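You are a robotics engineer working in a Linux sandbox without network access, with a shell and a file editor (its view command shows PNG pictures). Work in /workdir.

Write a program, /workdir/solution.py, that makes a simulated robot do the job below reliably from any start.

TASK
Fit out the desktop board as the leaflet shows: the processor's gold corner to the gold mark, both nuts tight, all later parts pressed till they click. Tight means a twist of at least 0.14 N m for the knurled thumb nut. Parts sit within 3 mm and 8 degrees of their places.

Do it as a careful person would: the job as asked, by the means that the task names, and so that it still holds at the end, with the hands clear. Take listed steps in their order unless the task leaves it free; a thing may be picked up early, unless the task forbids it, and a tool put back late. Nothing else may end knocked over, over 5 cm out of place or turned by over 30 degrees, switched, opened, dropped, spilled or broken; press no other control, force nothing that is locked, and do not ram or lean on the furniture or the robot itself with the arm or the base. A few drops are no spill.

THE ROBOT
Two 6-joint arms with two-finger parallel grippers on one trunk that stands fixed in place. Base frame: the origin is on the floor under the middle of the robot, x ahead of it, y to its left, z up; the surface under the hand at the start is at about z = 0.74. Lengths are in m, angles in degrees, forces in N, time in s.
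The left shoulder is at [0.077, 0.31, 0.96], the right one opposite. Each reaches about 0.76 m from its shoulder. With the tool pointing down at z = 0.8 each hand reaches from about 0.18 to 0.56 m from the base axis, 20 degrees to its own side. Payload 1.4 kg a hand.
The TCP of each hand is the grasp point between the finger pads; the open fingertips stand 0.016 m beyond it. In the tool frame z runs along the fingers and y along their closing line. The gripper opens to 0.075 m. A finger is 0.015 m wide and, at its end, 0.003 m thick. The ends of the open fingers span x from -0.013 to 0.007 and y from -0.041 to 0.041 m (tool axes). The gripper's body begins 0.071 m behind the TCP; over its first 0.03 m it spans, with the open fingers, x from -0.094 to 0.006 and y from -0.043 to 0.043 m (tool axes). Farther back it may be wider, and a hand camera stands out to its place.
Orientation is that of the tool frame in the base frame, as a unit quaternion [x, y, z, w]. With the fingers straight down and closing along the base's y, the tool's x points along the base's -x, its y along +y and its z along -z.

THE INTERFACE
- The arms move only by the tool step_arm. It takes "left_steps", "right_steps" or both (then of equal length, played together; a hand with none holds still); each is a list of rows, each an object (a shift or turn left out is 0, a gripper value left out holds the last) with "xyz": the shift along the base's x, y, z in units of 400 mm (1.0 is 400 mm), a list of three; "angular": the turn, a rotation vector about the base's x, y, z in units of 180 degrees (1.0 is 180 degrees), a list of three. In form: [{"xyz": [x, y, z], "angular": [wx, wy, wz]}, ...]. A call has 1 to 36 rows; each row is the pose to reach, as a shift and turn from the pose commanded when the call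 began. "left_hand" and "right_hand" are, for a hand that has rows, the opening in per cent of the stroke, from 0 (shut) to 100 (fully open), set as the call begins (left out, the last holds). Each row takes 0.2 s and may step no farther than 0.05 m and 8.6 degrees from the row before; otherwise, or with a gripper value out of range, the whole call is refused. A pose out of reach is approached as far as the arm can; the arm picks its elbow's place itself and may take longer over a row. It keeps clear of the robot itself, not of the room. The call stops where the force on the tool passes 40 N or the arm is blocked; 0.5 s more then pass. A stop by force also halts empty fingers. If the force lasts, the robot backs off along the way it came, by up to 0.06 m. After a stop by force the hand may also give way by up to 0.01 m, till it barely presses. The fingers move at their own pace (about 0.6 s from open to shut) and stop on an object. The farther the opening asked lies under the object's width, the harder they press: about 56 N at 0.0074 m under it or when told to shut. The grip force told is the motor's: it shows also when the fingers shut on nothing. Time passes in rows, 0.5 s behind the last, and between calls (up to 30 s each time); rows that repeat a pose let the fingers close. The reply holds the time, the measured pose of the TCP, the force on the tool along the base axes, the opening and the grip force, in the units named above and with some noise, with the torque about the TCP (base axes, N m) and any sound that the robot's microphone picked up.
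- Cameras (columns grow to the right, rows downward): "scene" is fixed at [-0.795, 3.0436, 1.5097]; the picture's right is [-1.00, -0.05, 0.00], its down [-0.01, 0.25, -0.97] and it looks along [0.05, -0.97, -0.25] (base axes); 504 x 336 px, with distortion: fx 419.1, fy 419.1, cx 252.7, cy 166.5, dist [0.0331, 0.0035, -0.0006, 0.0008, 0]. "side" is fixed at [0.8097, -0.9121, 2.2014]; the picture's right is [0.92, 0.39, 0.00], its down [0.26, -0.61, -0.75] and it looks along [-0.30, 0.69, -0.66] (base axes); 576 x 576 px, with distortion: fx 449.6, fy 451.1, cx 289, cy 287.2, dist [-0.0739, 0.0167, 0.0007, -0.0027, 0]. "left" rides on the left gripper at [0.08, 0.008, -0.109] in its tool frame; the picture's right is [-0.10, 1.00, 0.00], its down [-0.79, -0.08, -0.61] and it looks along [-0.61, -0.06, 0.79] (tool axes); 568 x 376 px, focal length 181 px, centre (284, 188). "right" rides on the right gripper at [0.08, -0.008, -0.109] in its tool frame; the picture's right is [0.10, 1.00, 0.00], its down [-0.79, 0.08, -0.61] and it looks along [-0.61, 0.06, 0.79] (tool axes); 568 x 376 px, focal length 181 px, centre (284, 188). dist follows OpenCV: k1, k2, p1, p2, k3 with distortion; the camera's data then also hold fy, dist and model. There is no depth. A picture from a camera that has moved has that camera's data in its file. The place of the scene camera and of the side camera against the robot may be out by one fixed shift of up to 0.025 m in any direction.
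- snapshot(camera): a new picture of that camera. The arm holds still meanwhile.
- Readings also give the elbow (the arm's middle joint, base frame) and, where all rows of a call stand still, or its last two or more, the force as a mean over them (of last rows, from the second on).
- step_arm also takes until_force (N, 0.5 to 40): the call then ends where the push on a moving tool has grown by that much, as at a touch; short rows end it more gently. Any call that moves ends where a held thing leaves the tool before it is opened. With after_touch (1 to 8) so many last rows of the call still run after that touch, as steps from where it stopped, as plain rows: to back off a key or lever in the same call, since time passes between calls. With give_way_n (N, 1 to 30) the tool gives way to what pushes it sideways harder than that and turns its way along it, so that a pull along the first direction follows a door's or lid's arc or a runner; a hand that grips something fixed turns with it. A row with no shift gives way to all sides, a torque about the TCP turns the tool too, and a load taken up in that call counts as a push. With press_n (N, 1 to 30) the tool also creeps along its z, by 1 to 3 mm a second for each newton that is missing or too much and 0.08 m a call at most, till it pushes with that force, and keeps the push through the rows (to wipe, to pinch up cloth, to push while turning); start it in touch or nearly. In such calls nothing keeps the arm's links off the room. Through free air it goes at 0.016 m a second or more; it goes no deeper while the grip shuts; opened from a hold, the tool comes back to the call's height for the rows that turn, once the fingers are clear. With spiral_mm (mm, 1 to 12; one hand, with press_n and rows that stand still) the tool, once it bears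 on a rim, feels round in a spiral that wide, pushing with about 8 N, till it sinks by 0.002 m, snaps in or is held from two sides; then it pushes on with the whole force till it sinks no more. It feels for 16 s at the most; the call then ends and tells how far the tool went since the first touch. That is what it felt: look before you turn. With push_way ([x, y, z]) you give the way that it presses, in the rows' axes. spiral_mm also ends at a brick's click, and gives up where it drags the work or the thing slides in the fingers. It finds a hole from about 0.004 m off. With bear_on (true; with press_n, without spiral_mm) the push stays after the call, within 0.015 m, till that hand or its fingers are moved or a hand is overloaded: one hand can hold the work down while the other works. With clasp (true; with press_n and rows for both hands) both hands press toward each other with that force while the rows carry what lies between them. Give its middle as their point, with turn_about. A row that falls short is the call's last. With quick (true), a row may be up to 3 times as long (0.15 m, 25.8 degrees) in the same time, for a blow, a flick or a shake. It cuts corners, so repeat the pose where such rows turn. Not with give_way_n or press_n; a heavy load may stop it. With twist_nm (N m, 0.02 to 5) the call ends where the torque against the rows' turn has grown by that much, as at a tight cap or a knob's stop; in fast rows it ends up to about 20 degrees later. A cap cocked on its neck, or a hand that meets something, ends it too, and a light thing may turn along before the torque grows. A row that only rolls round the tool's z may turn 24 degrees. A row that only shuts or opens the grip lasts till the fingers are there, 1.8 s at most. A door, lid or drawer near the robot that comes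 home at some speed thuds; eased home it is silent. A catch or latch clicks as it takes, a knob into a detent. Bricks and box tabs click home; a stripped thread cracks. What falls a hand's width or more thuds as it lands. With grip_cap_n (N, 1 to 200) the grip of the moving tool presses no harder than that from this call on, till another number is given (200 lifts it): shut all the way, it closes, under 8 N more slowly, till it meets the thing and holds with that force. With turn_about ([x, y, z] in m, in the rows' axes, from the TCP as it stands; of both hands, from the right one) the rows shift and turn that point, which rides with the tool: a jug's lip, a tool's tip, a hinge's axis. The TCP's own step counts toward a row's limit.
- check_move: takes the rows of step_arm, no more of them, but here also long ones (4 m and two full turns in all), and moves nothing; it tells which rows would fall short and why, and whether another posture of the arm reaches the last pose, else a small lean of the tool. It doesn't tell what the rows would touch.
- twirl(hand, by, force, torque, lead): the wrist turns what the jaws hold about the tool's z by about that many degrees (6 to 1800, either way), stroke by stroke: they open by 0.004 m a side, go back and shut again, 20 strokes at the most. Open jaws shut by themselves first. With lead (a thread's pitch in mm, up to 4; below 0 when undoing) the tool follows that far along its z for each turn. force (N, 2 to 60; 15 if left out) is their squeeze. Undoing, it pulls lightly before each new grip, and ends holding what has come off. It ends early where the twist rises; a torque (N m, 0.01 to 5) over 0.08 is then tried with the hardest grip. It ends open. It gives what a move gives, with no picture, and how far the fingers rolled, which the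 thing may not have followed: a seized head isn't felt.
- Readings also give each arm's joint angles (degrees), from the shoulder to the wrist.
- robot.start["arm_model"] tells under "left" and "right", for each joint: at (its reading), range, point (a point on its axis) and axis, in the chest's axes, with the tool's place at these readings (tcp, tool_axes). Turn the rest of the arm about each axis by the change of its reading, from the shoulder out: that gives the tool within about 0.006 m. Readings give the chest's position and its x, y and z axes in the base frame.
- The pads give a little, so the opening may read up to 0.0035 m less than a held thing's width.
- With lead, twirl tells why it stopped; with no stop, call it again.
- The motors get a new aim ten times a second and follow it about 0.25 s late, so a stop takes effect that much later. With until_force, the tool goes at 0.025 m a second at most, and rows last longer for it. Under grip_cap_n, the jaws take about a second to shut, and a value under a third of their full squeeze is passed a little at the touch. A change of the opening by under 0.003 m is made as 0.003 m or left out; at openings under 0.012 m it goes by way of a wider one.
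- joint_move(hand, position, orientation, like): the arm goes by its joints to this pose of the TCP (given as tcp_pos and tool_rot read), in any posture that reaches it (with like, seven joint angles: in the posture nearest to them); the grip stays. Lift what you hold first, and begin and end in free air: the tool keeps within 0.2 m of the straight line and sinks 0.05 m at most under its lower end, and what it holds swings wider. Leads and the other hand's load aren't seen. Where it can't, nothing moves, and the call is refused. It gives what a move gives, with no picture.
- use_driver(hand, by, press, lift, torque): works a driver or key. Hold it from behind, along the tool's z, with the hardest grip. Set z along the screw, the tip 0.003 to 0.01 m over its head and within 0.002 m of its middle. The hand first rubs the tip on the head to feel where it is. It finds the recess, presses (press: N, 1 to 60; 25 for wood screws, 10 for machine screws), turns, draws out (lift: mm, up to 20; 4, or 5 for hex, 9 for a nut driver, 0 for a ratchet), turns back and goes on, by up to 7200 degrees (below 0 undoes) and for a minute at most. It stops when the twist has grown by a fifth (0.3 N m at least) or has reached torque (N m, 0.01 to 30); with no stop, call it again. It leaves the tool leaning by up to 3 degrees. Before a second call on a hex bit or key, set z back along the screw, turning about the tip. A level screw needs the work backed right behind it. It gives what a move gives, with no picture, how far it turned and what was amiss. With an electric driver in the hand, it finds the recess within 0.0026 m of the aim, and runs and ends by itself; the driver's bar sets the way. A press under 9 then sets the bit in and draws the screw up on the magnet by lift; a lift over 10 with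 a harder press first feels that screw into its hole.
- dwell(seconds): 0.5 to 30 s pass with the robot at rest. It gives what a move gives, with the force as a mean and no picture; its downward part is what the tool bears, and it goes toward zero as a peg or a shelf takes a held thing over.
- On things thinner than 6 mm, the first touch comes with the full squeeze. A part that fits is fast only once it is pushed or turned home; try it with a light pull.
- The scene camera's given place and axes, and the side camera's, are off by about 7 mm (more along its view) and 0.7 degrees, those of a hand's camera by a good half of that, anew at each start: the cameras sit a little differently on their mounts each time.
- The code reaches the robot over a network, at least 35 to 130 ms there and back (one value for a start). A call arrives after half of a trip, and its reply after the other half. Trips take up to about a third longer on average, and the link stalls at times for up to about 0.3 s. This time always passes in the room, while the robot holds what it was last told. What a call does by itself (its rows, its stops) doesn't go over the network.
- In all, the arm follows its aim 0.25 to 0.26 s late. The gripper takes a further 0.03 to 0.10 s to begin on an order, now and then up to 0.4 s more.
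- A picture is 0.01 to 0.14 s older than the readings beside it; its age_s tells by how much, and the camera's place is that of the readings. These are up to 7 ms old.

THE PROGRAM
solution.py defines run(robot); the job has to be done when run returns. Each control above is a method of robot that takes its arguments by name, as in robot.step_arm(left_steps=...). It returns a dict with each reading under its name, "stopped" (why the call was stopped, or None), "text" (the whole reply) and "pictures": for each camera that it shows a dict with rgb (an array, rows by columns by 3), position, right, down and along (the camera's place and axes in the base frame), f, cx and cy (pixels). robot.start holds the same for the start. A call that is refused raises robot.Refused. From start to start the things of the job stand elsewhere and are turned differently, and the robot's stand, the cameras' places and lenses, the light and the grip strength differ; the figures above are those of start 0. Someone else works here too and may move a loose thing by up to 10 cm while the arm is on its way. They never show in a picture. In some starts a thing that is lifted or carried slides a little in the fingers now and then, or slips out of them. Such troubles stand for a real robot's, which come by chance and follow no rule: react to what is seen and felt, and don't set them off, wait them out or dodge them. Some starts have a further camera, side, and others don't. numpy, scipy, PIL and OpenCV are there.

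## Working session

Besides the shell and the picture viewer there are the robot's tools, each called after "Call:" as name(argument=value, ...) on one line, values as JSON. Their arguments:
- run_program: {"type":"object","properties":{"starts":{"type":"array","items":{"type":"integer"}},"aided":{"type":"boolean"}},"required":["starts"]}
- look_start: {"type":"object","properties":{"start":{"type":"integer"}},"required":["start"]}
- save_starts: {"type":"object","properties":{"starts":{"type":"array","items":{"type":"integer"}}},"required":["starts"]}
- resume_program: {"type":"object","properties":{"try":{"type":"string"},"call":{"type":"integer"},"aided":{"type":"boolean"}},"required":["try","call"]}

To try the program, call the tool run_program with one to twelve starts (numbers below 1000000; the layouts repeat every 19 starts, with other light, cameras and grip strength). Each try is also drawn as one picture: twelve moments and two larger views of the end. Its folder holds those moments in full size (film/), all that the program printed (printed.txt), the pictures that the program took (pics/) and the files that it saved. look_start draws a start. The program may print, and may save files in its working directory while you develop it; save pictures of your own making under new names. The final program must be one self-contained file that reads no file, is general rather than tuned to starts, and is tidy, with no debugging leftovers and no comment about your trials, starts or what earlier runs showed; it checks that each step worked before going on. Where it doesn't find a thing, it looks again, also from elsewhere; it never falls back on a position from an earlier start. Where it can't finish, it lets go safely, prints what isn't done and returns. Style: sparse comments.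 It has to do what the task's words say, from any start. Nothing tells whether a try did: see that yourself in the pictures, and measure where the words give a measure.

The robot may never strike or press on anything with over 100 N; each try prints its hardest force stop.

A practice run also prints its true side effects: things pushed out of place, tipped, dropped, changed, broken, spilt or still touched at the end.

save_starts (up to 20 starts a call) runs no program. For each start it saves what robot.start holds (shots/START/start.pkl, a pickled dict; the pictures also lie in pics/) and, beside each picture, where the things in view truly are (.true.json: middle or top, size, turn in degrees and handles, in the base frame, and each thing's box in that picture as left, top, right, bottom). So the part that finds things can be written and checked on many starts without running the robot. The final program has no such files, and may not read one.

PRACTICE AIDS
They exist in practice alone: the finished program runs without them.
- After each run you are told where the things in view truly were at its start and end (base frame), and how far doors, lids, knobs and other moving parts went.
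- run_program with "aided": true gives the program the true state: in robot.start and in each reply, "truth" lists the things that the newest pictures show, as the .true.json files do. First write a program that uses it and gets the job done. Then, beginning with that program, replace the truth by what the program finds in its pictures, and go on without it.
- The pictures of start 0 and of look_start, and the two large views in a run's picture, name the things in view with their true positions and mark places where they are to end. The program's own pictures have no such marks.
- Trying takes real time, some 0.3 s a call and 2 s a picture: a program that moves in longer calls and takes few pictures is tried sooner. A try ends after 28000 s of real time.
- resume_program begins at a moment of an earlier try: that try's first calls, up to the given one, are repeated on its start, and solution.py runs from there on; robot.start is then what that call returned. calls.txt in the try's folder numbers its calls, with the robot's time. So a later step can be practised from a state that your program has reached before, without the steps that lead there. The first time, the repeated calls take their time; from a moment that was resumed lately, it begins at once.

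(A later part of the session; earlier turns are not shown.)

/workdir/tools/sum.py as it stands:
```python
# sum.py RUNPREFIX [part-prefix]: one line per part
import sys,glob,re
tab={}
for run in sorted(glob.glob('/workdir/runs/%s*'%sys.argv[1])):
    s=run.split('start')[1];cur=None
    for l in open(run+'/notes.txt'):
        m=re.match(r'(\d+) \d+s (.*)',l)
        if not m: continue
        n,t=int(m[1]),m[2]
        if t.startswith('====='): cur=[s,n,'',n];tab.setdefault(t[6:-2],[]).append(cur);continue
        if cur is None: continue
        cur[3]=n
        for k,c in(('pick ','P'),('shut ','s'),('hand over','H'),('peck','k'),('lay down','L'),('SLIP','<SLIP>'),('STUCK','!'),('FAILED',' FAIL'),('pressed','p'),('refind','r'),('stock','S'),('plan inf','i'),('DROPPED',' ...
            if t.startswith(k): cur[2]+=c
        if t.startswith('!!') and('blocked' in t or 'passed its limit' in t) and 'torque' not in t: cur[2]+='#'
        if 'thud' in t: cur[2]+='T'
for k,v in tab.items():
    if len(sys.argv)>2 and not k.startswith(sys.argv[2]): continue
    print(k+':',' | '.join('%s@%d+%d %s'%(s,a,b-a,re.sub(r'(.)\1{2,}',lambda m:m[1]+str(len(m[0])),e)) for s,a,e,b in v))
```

Call:
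run_program(starts=[114,110,132,112,104,128,127,129,103,111,117,115], aided=true)

```text
start 114: the program ran to its end; ended at 1858 s after 837 calls; force stops 5, the hardest at 40 N; side effects: none; picture: runs/048_start114/film.png
truly, at the start (base frame, m): desktop processor middle [0.407, -0.19, 0.756], turned -89.0 degrees; socket frame middle [0.417, -0.317, 0.757], turned -89.0 degrees; finned cooler middle [0.392, -0.056, 0.757], turned -97.0 degrees; knurled thumb nut middle [0.735, -0.017, 0.752], turned -45.0 degrees; knurled thumb nut middle [0.62, -0.183, 0.752], turned -167.0 degrees; cooler fan middle [0.595, -0.271, 0.747], turned 56.0 degrees; red memory stick middle [0.435, 0.401, 0.763], turned -91.0 degrees; red memory stick middle [0.435, 0.355, 0.763], turned -91.0 degrees; stick drive middle [0.488, -0.204, 0.755], turned -89.0 degrees; drive heat sink middle [0.493, -0.314, 0.758], turned -89.0 degrees; long heat sink middle [0.702, -0.184, 0.747], turned 73.0 degrees; long heat sink middle [0.376, 0.062, 0.747], turned 50.0 degrees; square heat sink middle [0.712, 0.308, 0.747], turned 173.0 degrees; twin fan video card middle [0.647, 0.318, 0.781], turned -91.0 degrees; fast network card middle [0.44, 0.233, 0.75], turned -141.0 degrees; wireless module middle [0.422, 0.147, 0.747], turned 1.0 degrees
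truly, at the end (base frame, m): desktop processor middle [0.514, 0.01, 0.76], turned -90.0 degrees; socket frame middle [0.514, 0.01, 0.758], turned -90.0 degrees; finned cooler middle [0.513, 0.011, 0.781], turned -90.0 degrees; knurled thumb nut middle [0.735, -0.017, 0.752], turned -45.0 degrees; knurled thumb nut middle [0.62, -0.183, 0.752], turned -167.0 degrees; cooler fan middle [0.513, 0.011, 0.802], turned 90.0 degrees; red memory stick middle [0.52, 0.131, 0.773], turned -90.0 degrees; red memory stick middle [0.52, 0.111, 0.773], turned -90.0 degrees; stick drive middle [0.576, 0.005, 0.758], turned -90.0 degrees; drive heat sink middle [0.576, 0.005, 0.766], turned -90.0 degrees; long heat sink middle [0.453, -0.023, 0.768], turned 90.0 degrees; long heat sink middle [0.453, 0.043, 0.768], turned -90.0 degrees; square heat sink middle [0.624, 0.063, 0.763], turned 90.0 degrees; twin fan video card middle [0.647, 0.318, 0.781], turned -90.0 degrees; fast network card middle [0.44, 0.233, 0.75], turned -141.0 degrees; wireless module middle [0.422, 0.147, 0.747], turned 1.0 degrees
early /workdir/runs/048_start114
Trouble with the clock cell: the clock cell does not go into its place
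Trouble with the clock cell: the clock cell could not be picked up
proc:28 sock:33 cool:40 fan:37 squa:65 long:46 long:60 CLOC:260 stic:42 driv:43 memo:36 memo:36 secu:64

start 110: the program ran to its end; ended at 2118 s after 909 calls; force stops 0; side effects: desktop memory0 on the floor; desktop wireless on the floor; picture: runs/048_start110/film.png
truly, at the start (base frame, m): desktop processor middle [0.397, -0.342, 0.756], turned -91.0 degrees; socket frame middle [0.402, -0.469, 0.757], turned -91.0 degrees; finned cooler middle [0.604, -0.304, 0.757], turned -79.0 degrees; knurled thumb nut middle [0.68, -0.327, 0.752], turned 172.0 degrees; knurled thumb nut middle [0.704, -0.079, 0.752], turned 112.0 degrees; cooler fan middle [0.612, -0.428, 0.747], turned -174.0 degrees; red memory stick middle [0.438, 0.291, 0.763], turned -90.0 degrees; red memory stick middle [0.438, 0.245, 0.763], turned -90.0 degrees; stick drive middle [0.477, -0.359, 0.755], turned -91.0 degrees; drive heat sink middle [0.478, -0.469, 0.758], turned -91.0 degrees; long heat sink middle [0.39, -0.113, 0.747], turned -79.0 degrees; long heat sink middle [0.783, 0.232, 0.747], turned -34.0 degrees; square heat sink middle [0.557, 0.282, 0.752], turned -20.0 degrees; twin fan video card middle [0.651, 0.211, 0.781], turned -90.0 degrees; fast network card middle [0.505, 0.118, 0.751], turned -143.0 degrees; wireless module middle [0.482, 0.336, 0.747], turned -16.0 degrees
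truly, at the end (base frame, m): desktop processor middle [0.514, -0.09, 0.76], turned -90.0 degrees; socket frame middle [0.514, -0.09, 0.758], turned -90.0 degrees; finned cooler middle [0.514, -0.089, 0.781], turned -90.0 degrees; knurled thumb nut middle [0.704, -0.079, 0.752], turned 112.0 degrees; cooler fan middle [0.514, -0.089, 0.802], turned -90.0 degrees; red memory stick middle [0.787, 0.367, 0.003], turned 86.0 degrees; red memory stick middle [0.52, 0.011, 0.773], turned -90.0 degrees; drive heat sink middle [0.576, -0.095, 0.766], turned 90.0 degrees; long heat sink middle [0.453, -0.057, 0.768], turned -90.0 degrees; long heat sink middle [0.772, 0.223, 0.747], turned -36.0 degrees; square heat sink middle [0.624, -0.037, 0.763], turned 0.0 degrees; clock cell middle [0.564, 0.127, 0.755], turned -98.0 degrees; twin fan video card middle [0.579, 0.216, 0.753], turned -105.0 degrees; fast network card middle [0.479, 0.121, 0.75], turned -149.0 degrees; start key module middle [0.381, -0.171, 0.747], turned 171.0 degrees; board buzzer middle [0.537, -0.283, 0.746], turned -89.0 degrees
early /workdir/runs/048_start110
Trouble with the long heat sink: the long heat sink lies out of reach
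Trouble with the long heat sink: the video card lies out of reach
Trouble with the long heat sink: the long heat sink lies out of reach
Trouble with the clock cell: the clock cell could not be picked up
Trouble with the clock cell: the clock cell could not be picked up
Trouble with the memory stick: the memory stick could not be picked up
Trouble with the memory stick: the memory stick was not found
proc:25 sock:32 cool:37 fan:34 squa:97 long:44 LONG:142 CLOC:159 stic:41 driv:34 memo:39 MEMO:154

start 132: the program ran to its end; ended at 2064 s after 784 calls; force stops 0; side effects: none; picture: runs/048_start132/film.png
truly, at the start (base frame, m): desktop processor middle [0.382, -0.316, 0.756], turned -89.0 degrees; socket frame middle [0.391, -0.443, 0.757], turned -89.0 degrees; finned cooler middle [0.765, -0.46, 0.757], turned 68.0 degrees; knurled thumb nut middle [0.547, -0.292, 0.752], turned 28.0 degrees; knurled thumb nut middle [0.651, -0.27, 0.752], turned -3.0 degrees; cooler fan middle [0.646, -0.466, 0.747], turned -157.0 degrees; red memory stick middle [0.438, 0.291, 0.763], turned -90.0 degrees; red memory stick middle [0.438, 0.245, 0.763], turned -90.0 degrees; stick drive middle [0.462, -0.33, 0.755], turned -89.0 degrees; drive heat sink middle [0.467, -0.44, 0.758], turned -89.0 degrees; long heat sink middle [0.623, -0.381, 0.747], turned 164.0 degrees; long heat sink middle [0.753, 0.216, 0.747], turned 128.0 degrees; square heat sink middle [0.537, 0.283, 0.752], turned 177.0 degrees; twin fan video card middle [0.651, 0.211, 0.781], turned -90.0 degrees; fast network card middle [0.373, -0.089, 0.745], turned -113.0 degrees; wireless module middle [0.545, 0.105, 0.75], turned -30.0 degrees
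truly, at the end (base frame, m): desktop processor middle [0.514, -0.09, 0.76], turned -90.0 degrees; socket frame middle [0.514, -0.09, 0.758], turned -90.0 degrees; finned cooler middle [0.514, -0.089, 0.781], turned -90.0 degrees; knurled thumb nut middle [0.547, -0.292, 0.752], turned 28.0 degrees; knurled thumb nut middle [0.651, -0.27, 0.752], turned -3.0 degrees; cooler fan middle [0.514, -0.089, 0.802], turned -90.0 degrees; red memory stick middle [0.438, 0.29, 0.763], turned -90.0 degrees; red memory stick middle [0.438, 0.244, 0.763], turned -90.0 degrees; stick drive middle [0.462, -0.33, 0.755], turned -89.0 degrees; drive heat sink middle [0.467, -0.44, 0.758], turned -89.0 degrees; long heat sink middle [0.453, -0.123, 0.768], turned -90.0 degrees; long heat sink middle [0.751, 0.221, 0.747], turned 127.0 degrees; square heat sink middle [0.624, -0.037, 0.763], turned 180.0 degrees; twin fan video card middle [0.63, 0.209, 0.757], turned -89.0 degrees; fast network card middle [0.373, -0.089, 0.745], turned -113.0 degrees; security module middle [0.485, 0.07, 0.744], turned 13.0 degrees
early /workdir/runs/048_start132
Trouble with the long heat sink: 'NoneType' object is not subscriptable
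Trouble with the long heat sink: 'NoneType' object is not subscriptable
Trouble with the clock cell: the clock cell could not be picked up
proc:41 sock:30 cool:71 fan:33 squa:61 LONG:260 long:57 CLOC:186

start 112: the program ran to its end; ended at 1879 s after 889 calls; force stops 0; side effects: none; picture: runs/048_start112/film.png
truly, at the start (base frame, m): desktop processor middle [0.401, -0.369, 0.756], turned -91.0 degrees; socket frame middle [0.407, -0.496, 0.757], turned -91.0 degrees; finned cooler middle [0.572, -0.387, 0.757], turned -87.0 degrees; knurled thumb nut middle [0.397, -0.05, 0.752], turned -81.0 degrees; knurled thumb nut middle [0.569, -0.288, 0.752], turned 13.0 degrees; cooler fan middle [0.733, -0.416, 0.747], turned 78.0 degrees; red memory stick middle [0.438, 0.231, 0.763], turned -87.0 degrees; red memory stick middle [0.44, 0.185, 0.763], turned -87.0 degrees; stick drive middle [0.481, -0.386, 0.755], turned -91.0 degrees; drive heat sink middle [0.483, -0.496, 0.758], turned -91.0 degrees; long heat sink middle [0.675, -0.529, 0.747], turned -91.0 degrees; long heat sink middle [0.702, -0.055, 0.749], turned -89.0 degrees; square heat sink middle [0.557, 0.041, 0.752], turned 90.0 degrees; twin fan video card middle [0.654, 0.161, 0.781], turned -87.0 degrees; fast network card middle [0.598, 0.17, 0.75], turned -92.0 degrees; wireless module middle [0.348, 0.117, 0.747], turned 87.0 degrees
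truly, at the end (base frame, m): socket frame middle [0.514, -0.14, 0.758], turned -90.0 degrees; finned cooler middle [0.515, -0.141, 0.781], turned -90.0 degrees; knurled thumb nut middle [0.569, -0.288, 0.752], turned 13.0 degrees; cooler fan middle [0.515, -0.141, 0.802], turned 90.0 degrees; red memory stick middle [0.52, -0.019, 0.773], turned -90.0 degrees; red memory stick middle [0.52, -0.039, 0.773], turned -90.0 degrees; stick drive middle [0.576, -0.145, 0.758], turned -90.0 degrees; drive heat sink middle [0.576, -0.145, 0.766], turned -90.0 degrees; long heat sink middle [0.453, -0.107, 0.768], turned 90.0 degrees; long heat sink middle [0.696, -0.052, 0.75], turned -90.0 degrees; square heat sink middle [0.624, -0.087, 0.763], turned 90.0 degrees; clock cell middle [0.58, -0.075, 0.764], turned -90.0 degrees; twin fan video card middle [0.655, 0.158, 0.781], turned -87.0 degrees; fast network card middle [0.599, 0.169, 0.75], turned -93.0 degrees; wireless module middle [0.62, -0.139, 0.772], turned -91.0 degrees; security module middle [0.666, -0.059, 0.768], turned -91.0 degrees
early /workdir/runs/048_start112
Trouble with the long heat sink: the long heat sink lies out of reach
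Trouble with the long heat sink: the long heat sink lies out of reach
Trouble with the long heat sink: the long heat sink lies out of reach
proc:26 sock:33 cool:30 fan:31 squa:58 long:89 LONG:20 cloc:101 stic:44 driv:38 memo:101 memo:28 secu:50 buzz:80 star:69 wire:45

start 104: the program ran to its end; ended at 1835 s after 812 calls; force stops 0; side effects: none; picture: runs/048_start104/film.png
truly, at the start (base frame, m): desktop processor middle [0.345, -0.293, 0.756], turned -90.0 degrees; socket frame middle [0.352, -0.42, 0.757], turned -90.0 degrees; finned cooler middle [0.556, -0.312, 0.757], turned -99.0 degrees; knurled thumb nut middle [0.647, -0.42, 0.752], turned -10.0 degrees; knurled thumb nut middle [0.31, -0.12, 0.752], turned -12.0 degrees; cooler fan middle [0.787, -0.34, 0.747], turned 28.0 degrees; red memory stick middle [0.406, 0.287, 0.763], turned -90.0 degrees; red memory stick middle [0.406, 0.241, 0.763], turned -90.0 degrees; stick drive middle [0.425, -0.309, 0.755], turned -90.0 degrees; drive heat sink middle [0.428, -0.419, 0.758], turned -90.0 degrees; long heat sink middle [0.683, -0.311, 0.747], turned 107.0 degrees; long heat sink middle [0.631, 0.1, 0.751], turned 41.0 degrees; square heat sink middle [0.559, 0.171, 0.752], turned -173.0 degrees; twin fan video card middle [0.619, 0.21, 0.781], turned -90.0 degrees; fast network card middle [0.429, 0.11, 0.749], turned 124.0 degrees; wireless module middle [0.357, -0.021, 0.744], turned 34.0 degrees
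truly, at the end (base frame, m): desktop processor middle [0.464, -0.09, 0.76], turned -90.0 degrees; socket frame middle [0.464, -0.09, 0.758], turned -90.0 degrees; finned cooler middle [0.464, -0.09, 0.781], turned -90.0 degrees; knurled thumb nut middle [0.647, -0.42, 0.752], turned -10.0 degrees; knurled thumb nut middle [0.31, -0.12, 0.752], turned -12.0 degrees; cooler fan middle [0.464, -0.09, 0.802], turned 0.0 degrees; red memory stick middle [0.47, 0.031, 0.773], turned -90.0 degrees; red memory stick middle [0.47, 0.011, 0.773], turned -90.0 degrees; stick drive middle [0.526, -0.095, 0.758], turned -90.0 degrees; drive heat sink middle [0.526, -0.095, 0.766], turned -90.0 degrees; long heat sink middle [0.403, -0.057, 0.768], turned 90.0 degrees; long heat sink middle [0.403, -0.123, 0.768], turned 90.0 degrees; square heat sink middle [0.574, -0.037, 0.763], turned 179.0 degrees; clock cell middle [0.53, -0.025, 0.765], turned -90.0 degrees; twin fan video card middle [0.619, 0.209, 0.781], turned -89.0 degrees; fast network card middle [0.559, -0.158, 0.783], turned -90.0 degrees
early /workdir/runs/048_start104
proc:20 sock:36 cool:33 fan:64 squa:35 long:50 long:37 cloc:41 stic:45 driv:35 memo:23 memo:29 secu:62 buzz:112 star:50 wire:51 netw:44

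start 128: the program ran to its end; ended at 2044 s after 869 calls; force stops 3, the hardest at 40 N; side effects: desktop sink1 on the floor; picture: runs/048_start128/film.png
truly, at the start (base frame, m): desktop processor middle [0.348, -0.312, 0.756], turned -92.0 degrees; socket frame middle [0.352, -0.439, 0.757], turned -92.0 degrees; finned cooler middle [0.52, -0.351, 0.757], turned -91.0 degrees; knurled thumb nut middle [0.647, -0.234, 0.752], turned 174.0 degrees; knurled thumb nut middle [0.653, -0.169, 0.752], turned -148.0 degrees; cooler fan middle [0.621, -0.468, 0.747], turned 29.0 degrees; red memory stick middle [0.41, 0.3, 0.763], turned -89.0 degrees; red memory stick middle [0.411, 0.254, 0.763], turned -89.0 degrees; stick drive middle [0.428, -0.33, 0.755], turned -92.0 degrees; drive heat sink middle [0.428, -0.44, 0.758], turned -92.0 degrees; long heat sink middle [0.769, -0.34, 0.747], turned 132.0 degrees; long heat sink middle [0.52, 0.338, 0.75], turned 45.0 degrees; square heat sink middle [0.649, 0.072, 0.75], turned 29.0 degrees; twin fan video card middle [0.623, 0.223, 0.781], turned -89.0 degrees; fast network card middle [0.398, 0.12, 0.751], turned -163.0 degrees; wireless module middle [0.514, 0.282, 0.749], turned 26.0 degrees
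truly, at the end (base frame, m): desktop processor middle [0.464, -0.09, 0.76], turned -90.0 degrees; socket frame middle [0.464, -0.09, 0.758], turned -90.0 degrees; finned cooler middle [0.463, -0.09, 0.781], turned -90.0 degrees; knurled thumb nut middle [0.647, -0.234, 0.752], turned 174.0 degrees; knurled thumb nut middle [0.653, -0.169, 0.752], turned -148.0 degrees; cooler fan middle [0.463, -0.09, 0.802], turned -180.0 degrees; red memory stick middle [0.47, 0.031, 0.773], turned -90.0 degrees; red memory stick middle [0.47, 0.011, 0.773], turned -90.0 degrees; stick drive middle [0.526, -0.095, 0.758], turned -90.0 degrees; drive heat sink middle [0.526, -0.095, 0.766], turned -90.0 degrees; long heat sink middle [0.403, -0.057, 0.768], turned -90.0 degrees; long heat sink middle [0.605, 0.32, 0.012], turned -150.0 degrees; square heat sink middle [0.574, -0.037, 0.763], turned 90.0 degrees; clock cell middle [0.53, -0.025, 0.765], turned -90.0 degrees; twin fan video card middle [0.623, 0.223, 0.781], turned -90.0 degrees; fast network card middle [0.398, 0.119, 0.751], turned -163.0 degrees
early /workdir/runs/048_start128
Trouble with the long heat sink: the long heat sink lies out of reach
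Trouble with the long heat sink: the long heat sink lies out of reach
Trouble with the long heat sink: the long heat sink was not found
proc:28 sock:32 cool:31 fan:30 squa:40 long:100 LONG:260 cloc:45 stic:42 driv:52 memo:38 memo:36 secu:90

start 127: the program ran to its end; ended at 2026 s after 845 calls; force stops 0; side effects: desktop graphics on the floor; picture: runs/048_start127/film.png
truly, at the start (base frame, m): desktop processor middle [0.371, -0.316, 0.756], turned -89.0 degrees; socket frame middle [0.38, -0.443, 0.757], turned -89.0 degrees; finned cooler middle [0.559, -0.34, 0.757], turned -68.0 degrees; knurled thumb nut middle [0.4, -0.154, 0.752], turned -123.0 degrees; knurled thumb nut middle [0.693, -0.289, 0.752], turned 83.0 degrees; cooler fan middle [0.718, -0.366, 0.747], turned 2.0 degrees; red memory stick middle [0.438, 0.291, 0.763], turned -90.0 degrees; red memory stick middle [0.438, 0.245, 0.763], turned -90.0 degrees; stick drive middle [0.451, -0.331, 0.755], turned -89.0 degrees; drive heat sink middle [0.456, -0.441, 0.758], turned -89.0 degrees; long heat sink middle [0.666, -0.479, 0.747], turned 81.0 degrees; long heat sink middle [0.602, 0.085, 0.747], turned 4.0 degrees; square heat sink middle [0.561, 0.327, 0.751], turned 11.0 degrees; twin fan video card middle [0.651, 0.211, 0.781], turned -90.0 degrees; fast network card middle [0.437, 0.082, 0.747], turned 178.0 degrees; wireless module middle [0.533, 0.069, 0.747], turned -134.0 degrees
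truly, at the end (base frame, m): desktop processor middle [0.371, -0.316, 0.756], turned -89.0 degrees; socket frame middle [0.38, -0.443, 0.757], turned -89.0 degrees; finned cooler middle [0.559, -0.34, 0.757], turned -68.0 degrees; knurled thumb nut middle [0.4, -0.154, 0.752], turned -123.0 degrees; knurled thumb nut middle [0.693, -0.289, 0.752], turned 83.0 degrees; cooler fan middle [0.718, -0.366, 0.747], turned 2.0 degrees; red memory stick middle [0.52, 0.031, 0.773], turned -90.0 degrees; red memory stick middle [0.52, 0.011, 0.773], turned -90.0 degrees; stick drive middle [0.451, -0.331, 0.755], turned -89.0 degrees; drive heat sink middle [0.456, -0.441, 0.758], turned -89.0 degrees; long heat sink middle [0.666, -0.479, 0.747], turned 81.0 degrees; long heat sink middle [0.602, 0.085, 0.747], turned 4.0 degrees; square heat sink middle [0.562, 0.327, 0.751], turned 12.0 degrees; twin fan video card middle [0.258, 0.353, 0.03], turned 49.0 degrees; fast network card middle [0.609, -0.158, 0.783], turned -90.0 degrees; wireless module middle [0.62, -0.089, 0.772], turned -90.0 degrees
late /workdir/runs/048_start127
Trouble with the security module: the security module lies out of reach
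Trouble with the security module: there is no way to get the security module to its place
Trouble with the video card: the video card could not be picked up
memo:26 memo:36 SECU:241 buzz:57 star:60 wire:48 netw:60 VIDE:260

start 129: the program ran to its end; ended at 1290 s after 561 calls; force stops 0; side effects: none; picture: runs/048_start129/film.png
truly, at the start (base frame, m): desktop processor middle [0.397, -0.342, 0.756], turned -91.0 degrees; socket frame middle [0.402, -0.469, 0.757], turned -91.0 degrees; finned cooler middle [0.604, -0.304, 0.757], turned -79.0 degrees; knurled thumb nut middle [0.68, -0.327, 0.752], turned 172.0 degrees; knurled thumb nut middle [0.704, -0.079, 0.752], turned 112.0 degrees; cooler fan middle [0.612, -0.428, 0.747], turned -174.0 degrees; red memory stick middle [0.438, 0.291, 0.763], turned -90.0 degrees; red memory stick middle [0.438, 0.245, 0.763], turned -90.0 degrees; stick drive middle [0.477, -0.359, 0.755], turned -91.0 degrees; drive heat sink middle [0.478, -0.469, 0.758], turned -91.0 degrees; long heat sink middle [0.39, -0.113, 0.747], turned -79.0 degrees; long heat sink middle [0.783, 0.232, 0.747], turned -34.0 degrees; square heat sink middle [0.557, 0.282, 0.752], turned -20.0 degrees; twin fan video card middle [0.651, 0.211, 0.781], turned -90.0 degrees; fast network card middle [0.505, 0.118, 0.751], turned -143.0 degrees; wireless module middle [0.482, 0.336, 0.747], turned -16.0 degrees
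truly, at the end (base frame, m): desktop processor middle [0.397, -0.342, 0.756], turned -91.0 degrees; socket frame middle [0.402, -0.469, 0.757], turned -91.0 degrees; finned cooler middle [0.604, -0.304, 0.757], turned -79.0 degrees; knurled thumb nut middle [0.68, -0.327, 0.752], turned 172.0 degrees; knurled thumb nut middle [0.704, -0.079, 0.752], turned 112.0 degrees; cooler fan middle [0.612, -0.428, 0.747], turned -174.0 degrees; red memory stick middle [0.52, 0.031, 0.773], turned -90.0 degrees; red memory stick middle [0.52, 0.011, 0.773], turned -90.0 degrees; stick drive middle [0.477, -0.359, 0.755], turned -91.0 degrees; drive heat sink middle [0.478, -0.469, 0.758], turned -91.0 degrees; long heat sink middle [0.39, -0.113, 0.747], turned -79.0 degrees; long heat sink middle [0.783, 0.232, 0.747], turned -34.0 degrees; square heat sink middle [0.557, 0.282, 0.752], turned -20.0 degrees; clock cell middle [0.592, 0.129, 0.755], turned -90.0 degrees; twin fan video card middle [0.663, -0.119, 0.791], turned -90.0 degrees; fast network card middle [0.609, -0.158, 0.783], turned -90.0 degrees
late /workdir/runs/048_start129
Trouble with the security module: the security module lies out of reach
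memo:25 memo:27 secu:138 buzz:117 star:38 wire:37 netw:68 vide:63

start 103: the program ran to its end; ended at 1411 s after 667 calls; force stops 1, the hardest at 46 N; side effects: none; picture: runs/048_start103/film.png
truly, at the start (base frame, m): desktop processor middle [0.324, -0.253, 0.756], turned -84.0 degrees; socket frame middle [0.344, -0.379, 0.757], turned -84.0 degrees; finned cooler middle [0.536, -0.275, 0.757], turned -92.0 degrees; knurled thumb nut middle [0.686, -0.194, 0.752], turned 50.0 degrees; knurled thumb nut middle [0.69, -0.238, 0.752], turned -10.0 degrees; cooler fan middle [0.623, -0.277, 0.747], turned 28.0 degrees; red memory stick middle [0.388, 0.341, 0.763], turned -90.0 degrees; red memory stick middle [0.388, 0.295, 0.763], turned -90.0 degrees; stick drive middle [0.405, -0.261, 0.755], turned -84.0 degrees; drive heat sink middle [0.42, -0.37, 0.758], turned -84.0 degrees; long heat sink middle [0.566, -0.425, 0.747], turned 40.0 degrees; long heat sink middle [0.326, 0.063, 0.747], turned -1.0 degrees; square heat sink middle [0.556, 0.361, 0.752], turned 0.0 degrees; twin fan video card middle [0.601, 0.261, 0.781], turned -90.0 degrees; fast network card middle [0.401, 0.151, 0.748], turned 60.0 degrees; wireless module middle [0.421, 0.391, 0.744], turned -159.0 degrees
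truly, at the end (base frame, m): desktop processor middle [0.324, -0.253, 0.756], turned -84.0 degrees; socket frame middle [0.344, -0.379, 0.757], turned -84.0 degrees; finned cooler middle [0.536, -0.275, 0.757], turned -92.0 degrees; knurled thumb nut middle [0.686, -0.194, 0.752], turned 50.0 degrees; knurled thumb nut middle [0.69, -0.238, 0.752], turned -10.0 degrees; cooler fan middle [0.623, -0.277, 0.747], turned 28.0 degrees; red memory stick middle [0.47, 0.081, 0.773], turned -90.0 degrees; red memory stick middle [0.47, 0.061, 0.773], turned -90.0 degrees; stick drive middle [0.405, -0.261, 0.755], turned -84.0 degrees; drive heat sink middle [0.42, -0.37, 0.758], turned -84.0 degrees; long heat sink middle [0.566, -0.425, 0.747], turned 40.0 degrees; long heat sink middle [0.326, 0.063, 0.747], turned -1.0 degrees; square heat sink middle [0.557, 0.361, 0.752], turned 0.0 degrees; clock cell middle [0.543, 0.179, 0.755], turned -90.0 degrees; twin fan video card middle [0.612, -0.069, 0.791], turned -90.0 degrees; fast network card middle [0.559, -0.108, 0.783], turned -90.0 degrees
late /workdir/runs/048_start103
Trouble with the buzzer: there is no way to get the buzzer to its place
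Trouble with the buzzer: there is no way to get the buzzer to its place
memo:47 memo:62 secu:119 buzz:160 star:41 wire:52 netw:66 vide:70

start 111: the program ran to its end; ended at 1541 s after 681 calls; force stops 2, the hardest at 40 N; side effects: none; picture: runs/048_start111/film.png
truly, at the start (base frame, m): desktop processor middle [0.366, -0.218, 0.756], turned -89.0 degrees; socket frame middle [0.374, -0.345, 0.757], turned -89.0 degrees; finned cooler middle [0.638, -0.205, 0.757], turned -114.0 degrees; knurled thumb nut middle [0.461, -0.12, 0.752], turned 130.0 degrees; knurled thumb nut middle [0.705, -0.079, 0.752], turned -44.0 degrees; cooler fan middle [0.723, -0.344, 0.747], turned -117.0 degrees; red memory stick middle [0.419, 0.378, 0.763], turned -86.0 degrees; red memory stick middle [0.422, 0.332, 0.763], turned -86.0 degrees; stick drive middle [0.446, -0.233, 0.755], turned -89.0 degrees; drive heat sink middle [0.45, -0.343, 0.758], turned -89.0 degrees; long heat sink middle [0.534, -0.304, 0.747], turned 1.0 degrees; long heat sink middle [0.406, 0.274, 0.752], turned 87.0 degrees; square heat sink middle [0.574, 0.389, 0.752], turned 36.0 degrees; twin fan video card middle [0.636, 0.312, 0.781], turned -86.0 degrees; fast network card middle [0.364, 0.163, 0.747], turned 97.0 degrees; wireless module middle [0.441, 0.227, 0.751], turned -19.0 degrees
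truly, at the end (base frame, m): desktop processor middle [0.366, -0.218, 0.756], turned -89.0 degrees; socket frame middle [0.374, -0.345, 0.757], turned -89.0 degrees; finned cooler middle [0.638, -0.205, 0.757], turned -114.0 degrees; knurled thumb nut middle [0.461, -0.12, 0.752], turned 130.0 degrees; knurled thumb nut middle [0.705, -0.079, 0.752], turned -44.0 degrees; cooler fan middle [0.723, -0.344, 0.747], turned -117.0 degrees; red memory stick middle [0.52, 0.131, 0.773], turned -90.0 degrees; red memory stick middle [0.52, 0.111, 0.773], turned -90.0 degrees; stick drive middle [0.446, -0.233, 0.755], turned -89.0 degrees; drive heat sink middle [0.45, -0.343, 0.758], turned -89.0 degrees; long heat sink middle [0.534, -0.304, 0.747], turned 1.0 degrees; long heat sink middle [0.414, 0.275, 0.752], turned 87.0 degrees; square heat sink middle [0.585, 0.388, 0.752], turned 37.0 degrees; clock cell middle [0.592, 0.225, 0.755], turned -87.0 degrees; twin fan video card middle [0.663, -0.018, 0.791], turned -90.0 degrees; fast network card middle [0.609, -0.057, 0.783], turned -90.0 degrees
late /workdir/runs/048_start111
Trouble with the start button: the start button could not be picked up
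memo:31 memo:35 secu:40 buzz:113 STAR:260 wire:37 netw:57 vide:61

start 117: the program ran to its end; ended at 994 s after 439 calls; force stops 0; side effects: none; picture: runs/048_start117/film.png
truly, at the start (base frame, m): desktop processor middle [0.337, -0.31, 0.756], turned -89.0 degrees; socket frame middle [0.346, -0.437, 0.757], turned -89.0 degrees; finned cooler middle [0.541, -0.313, 0.757], turned -93.0 degrees; knurled thumb nut middle [0.713, -0.474, 0.752], turned -158.0 degrees; knurled thumb nut middle [0.613, -0.233, 0.752], turned 138.0 degrees; cooler fan middle [0.683, -0.307, 0.747], turned -86.0 degrees; red memory stick middle [0.386, 0.301, 0.763], turned -91.0 degrees; red memory stick middle [0.385, 0.255, 0.763], turned -91.0 degrees; stick drive middle [0.417, -0.325, 0.755], turned -89.0 degrees; drive heat sink middle [0.422, -0.435, 0.758], turned -89.0 degrees; long heat sink middle [0.519, -0.443, 0.747], turned 168.0 degrees; long heat sink middle [0.336, -0.034, 0.747], turned 72.0 degrees; square heat sink middle [0.651, 0.3, 0.747], turned 95.0 degrees; twin fan video card middle [0.597, 0.219, 0.781], turned -91.0 degrees; fast network card middle [0.326, 0.056, 0.745], turned -162.0 degrees; wireless module middle [0.462, 0.12, 0.749], turned -34.0 degrees
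truly, at the end (base frame, m): desktop processor middle [0.337, -0.31, 0.756], turned -89.0 degrees; socket frame middle [0.346, -0.437, 0.757], turned -89.0 degrees; finned cooler middle [0.541, -0.313, 0.757], turned -93.0 degrees; knurled thumb nut middle [0.713, -0.474, 0.752], turned -158.0 degrees; knurled thumb nut middle [0.613, -0.233, 0.752], turned 138.0 degrees; cooler fan middle [0.683, -0.307, 0.747], turned -86.0 degrees; red memory stick middle [0.47, 0.031, 0.773], turned -90.0 degrees; red memory stick middle [0.47, 0.011, 0.773], turned -90.0 degrees; stick drive middle [0.417, -0.325, 0.755], turned -89.0 degrees; drive heat sink middle [0.422, -0.435, 0.758], turned -89.0 degrees; long heat sink middle [0.519, -0.443, 0.747], turned 168.0 degrees; long heat sink middle [0.336, -0.034, 0.747], turned 72.0 degrees; square heat sink middle [0.651, 0.3, 0.747], turned 95.0 degrees; clock cell middle [0.542, 0.137, 0.755], turned -91.0 degrees; twin fan video card middle [0.612, -0.119, 0.791], turned -90.0 degrees; fast network card middle [0.559, -0.158, 0.783], turned -89.0 degrees
late /workdir/runs/048_start117
Trouble with the buzzer: there is no way to get the buzzer to its place
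memo:26 memo:31 secu:27 buzz:112 star:38 wire:37 netw:48 vide:75

start 115: the program ran to its end; ended at 1842 s after 889 calls; force stops 1, the hardest at 40 N; side effects: none; picture: runs/048_start115/film.png
truly, at the start (base frame, m): desktop processor middle [0.404, -0.282, 0.756], turned -93.0 degrees; socket frame middle [0.404, -0.409, 0.757], turned -93.0 degrees; finned cooler middle [0.572, -0.335, 0.757], turned -87.0 degrees; knurled thumb nut middle [0.698, -0.263, 0.752], turned -160.0 degrees; knurled thumb nut middle [0.363, -0.155, 0.752], turned -63.0 degrees; cooler fan middle [0.742, -0.361, 0.747], turned 123.0 degrees; red memory stick middle [0.428, 0.293, 0.763], turned -93.0 degrees; red memory stick middle [0.425, 0.248, 0.763], turned -93.0 degrees; stick drive middle [0.483, -0.302, 0.755], turned -93.0 degrees; drive heat sink middle [0.48, -0.412, 0.758], turned -93.0 degrees; long heat sink middle [0.585, -0.241, 0.747], turned 30.0 degrees; long heat sink middle [0.362, -0.002, 0.747], turned -30.0 degrees; square heat sink middle [0.573, 0.325, 0.75], turned 84.0 degrees; twin fan video card middle [0.635, 0.201, 0.781], turned -93.0 degrees; fast network card middle [0.443, 0.335, 0.747], turned -175.0 degrees; wireless module middle [0.353, -0.077, 0.744], turned -29.0 degrees
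truly, at the end (base frame, m): desktop processor middle [0.404, -0.282, 0.756], turned -93.0 degrees; socket frame middle [0.404, -0.409, 0.757], turned -93.0 degrees; finned cooler middle [0.572, -0.335, 0.757], turned -87.0 degrees; knurled thumb nut middle [0.698, -0.263, 0.752], turned -160.0 degrees; knurled thumb nut middle [0.363, -0.155, 0.752], turned -63.0 degrees; cooler fan middle [0.742, -0.361, 0.747], turned 123.0 degrees; red memory stick middle [0.52, 0.031, 0.773], turned -90.0 degrees; red memory stick middle [0.52, 0.011, 0.773], turned -90.0 degrees; stick drive middle [0.483, -0.302, 0.755], turned -93.0 degrees; drive heat sink middle [0.48, -0.412, 0.758], turned -93.0 degrees; long heat sink middle [0.585, -0.241, 0.747], turned 30.0 degrees; long heat sink middle [0.362, -0.002, 0.747], turned -30.0 degrees; square heat sink middle [0.58, 0.323, 0.751], turned 98.0 degrees; clock cell middle [0.593, 0.12, 0.755], turned -95.0 degrees; twin fan video card middle [0.662, -0.119, 0.791], turned -90.0 degrees; fast network card middle [0.609, -0.158, 0.783], turned -90.0 degrees
late /workdir/runs/048_start115
memo:37 memo:33 secu:55 buzz:201 star:100 WIRE:260 netw:57 vide:90
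```

```bash
cd /workdir && cp -r src dev/src_c22a && wc -l src/*.py && python3 tools/sum.py 048 | cut -c1-400
```

```text
   161 src/a_geom.py
   131 src/b_render.py
   192 src/c_models.py
   162 src/d_track.py
   161 src/e_calib.py
   105 src/f_arm.py
    96 src/g_terrain.py
   210 src/h_find.py
   115 src/h_seek.py
   106 src/i_kinds.py
   185 src/j_scene.py
   117 src/k_grasp.py
   262 src/l_plan.py
   264 src/m_hand.py
   350 src/n_look.py
   307 src/o_pick.py
   224 src/p_seat.py
   147 src/q_job.py
   126 src/z_dev.py
  3421 total
memory stick: 103@50+47 Psk#nk | 103@97+62 Psk#n#3p | 104@441+23 Ps | 104@464+29 Psk | 110@716+39 dPsk | 110@755+154 PPsPPsP3!r4S3rrS3rr! TIME | 111@47+31 Ps | 111@78+35 Psk | 112@516+101 Psk##nk##nk | 112@617+28 Psk | 114@701+36 Psk# | 114@737+36 Ps | 115@49+37 Psk | 115@86+33 Psk | 117@45+26 Psk | 117@71+31 Psk# | 127@49+26 Psk | 127@75+36 Psk | 128@705+38 Psk# | 128@743+36 Psk | 129@48+25 Psk |
security module: 103@159+119 iD#3iDriPsLPsHsk##np | 104@493+62 PsHsk | 111@113+40 PsHsk | 112@645+50 PsHsk | 114@773+64 PsHsHsk | 115@119+55 PsHsHsk | 117@102+27 Psk | 127@111+241 iDri!PsHsLiDriDriPsLPsHs!LPsHsk##n#4p#4p FAIL | 128@779+90 PsHsk##n##p | 129@100+138 i!PsHsLiDriPsLPPsHsHsk#
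buzzer: 103@278+160 PsHsHsH!LPsH3s!LPsHsHsk# | 104@555+112 PsLPPsLPsHsHsk | 111@153+113 PsLPsLPsLPsHHsk | 112@695+80 PsLPsLPsk# | 115@174+201 PsLPsLPs#k##nkk##nk## | 117@129+112 PsHH!LPsHsHsHsk# | 127@352+57 PsLPsk | 129@238+117 PsLPsLPsLPsLPsLPsk
start button: 103@438+41 PsHsk | 104@667+50 PsHsk | 111@266+260 iPiPiPiPiPiPiP#!r4S4rSSiP#iPiP FAIL | 112@775+69 iDriPsLPsHsk | 115@375+100 iDriDiDrPsHsHsk | 117@241+38 PsHsk | 127@409+60 PsHsHsk | 129@355+38 PsHsk#
wireless module: 103@479+52 PsHs | 104@717+51 PsHs | 111@526+37 PsHs | 112@844+45 PsHsk | 115@475+267 PsHsk##k8HsH FAILL | 117@279+37 PsHs | 127@469+48 PsPsHs | 129@393+37 PsHsk
network card: 103@531+66 PsHsk#nk | 104@768+44 PsHsk | 111@563+57 PsHsk#p | 115@742+57 PsHsk#p | 117@316+48 PsHskp | 127@517+60 PsHsk#p | 129@430+68 PsHskkp
video card: 103@597+70 PsHsk#p | 111@620+61 PsHsk#p | 115@799+90 PsHsHsHsk#p | 117@364+75 PsHsk#p | 127@577+268 PsPsPsPsPsPsPs!r4S4rrSSPsPsPsPsPsHsH FAILLT | 129@498+63 PsHsk#p
processor: 104@45+20 Psk | 110@71+25 Psk | 112@46+26 Psk | 114@47+28 Psk | 128@45+28 Psk | 132@45+41 Psk
socket frame: 104@65+36 Psk | 110@96+32 Psk | 112@72+33 Psk | 114@75+33 Psk | 128@73+32 Psk | 132@86+30 Psk
cooler: 104@101+33 Psk | 110@128+37 Psk | 112@105+30 Psk | 114@108+40 Psk | 128@105+31 Psk | 132@116+71 iDrrPsLPsk
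fan: 104@134+64 iDrPsknp | 110@165+34 Psk | 112@135+31 Psk | 114@148+37 Psk | 128@136+30 Psk | 132@187+33 Psk
square heat sink: 104@198+35 Psk | 110@199+97 Psk##nk# | 112@166+58 Psk##np | 114@185+65 PsLPrPsk | 128@166+40 PPsk | 132@220+61 PsLPsk#
long heat sink: 104@233+50 PsHsk | 104@283+37 PsHsk | 110@296+44 PsHsk | 110@340+142 iDriDriDriDTTriDriDi!drPiPsi!iDri! FAIL | 112@224+89 P4sHHsHsk | 112@313+20 iD#i!i!i! FAIL | 114@250+46 PsHsk | 114@296+60 PsHsk | 128@206+100 i!i!iDiD##iDriDrP#sk | 128@306+260 PTr4S3rS4rr!r4S3rrS FAIL | 132@281+260 iDriDriDriDriDriDriD!riDriDrriDriDriDriDriD!riDriD FAIL | 132@541+57 PsHsk
clock cell: 104@320+41 Psk | 110@482+159 Ps<SLIP>r3P7!r4P3sP3sPTs! FAIL | 112@333+101 PsPsHsHsk##np | 114@356+260 Psk#5!LPsPsPsP3sPs!r4S3rr FAIL | 128@566+45 Psk | 132@598+186 PPsiP5!r4SSPPr4S TIME
stick drive: 104@361+45 Pskp | 110@641+41 Pskp | 112@434+44 Pskp | 114@616+42 Psk#p | 128@611+42 Pskp
drive heat sink: 104@406+35 Psk | 110@682+34 Psk | 112@478+38 Psk | 114@658+43 Psk## | 128@653+52 Pskp
```

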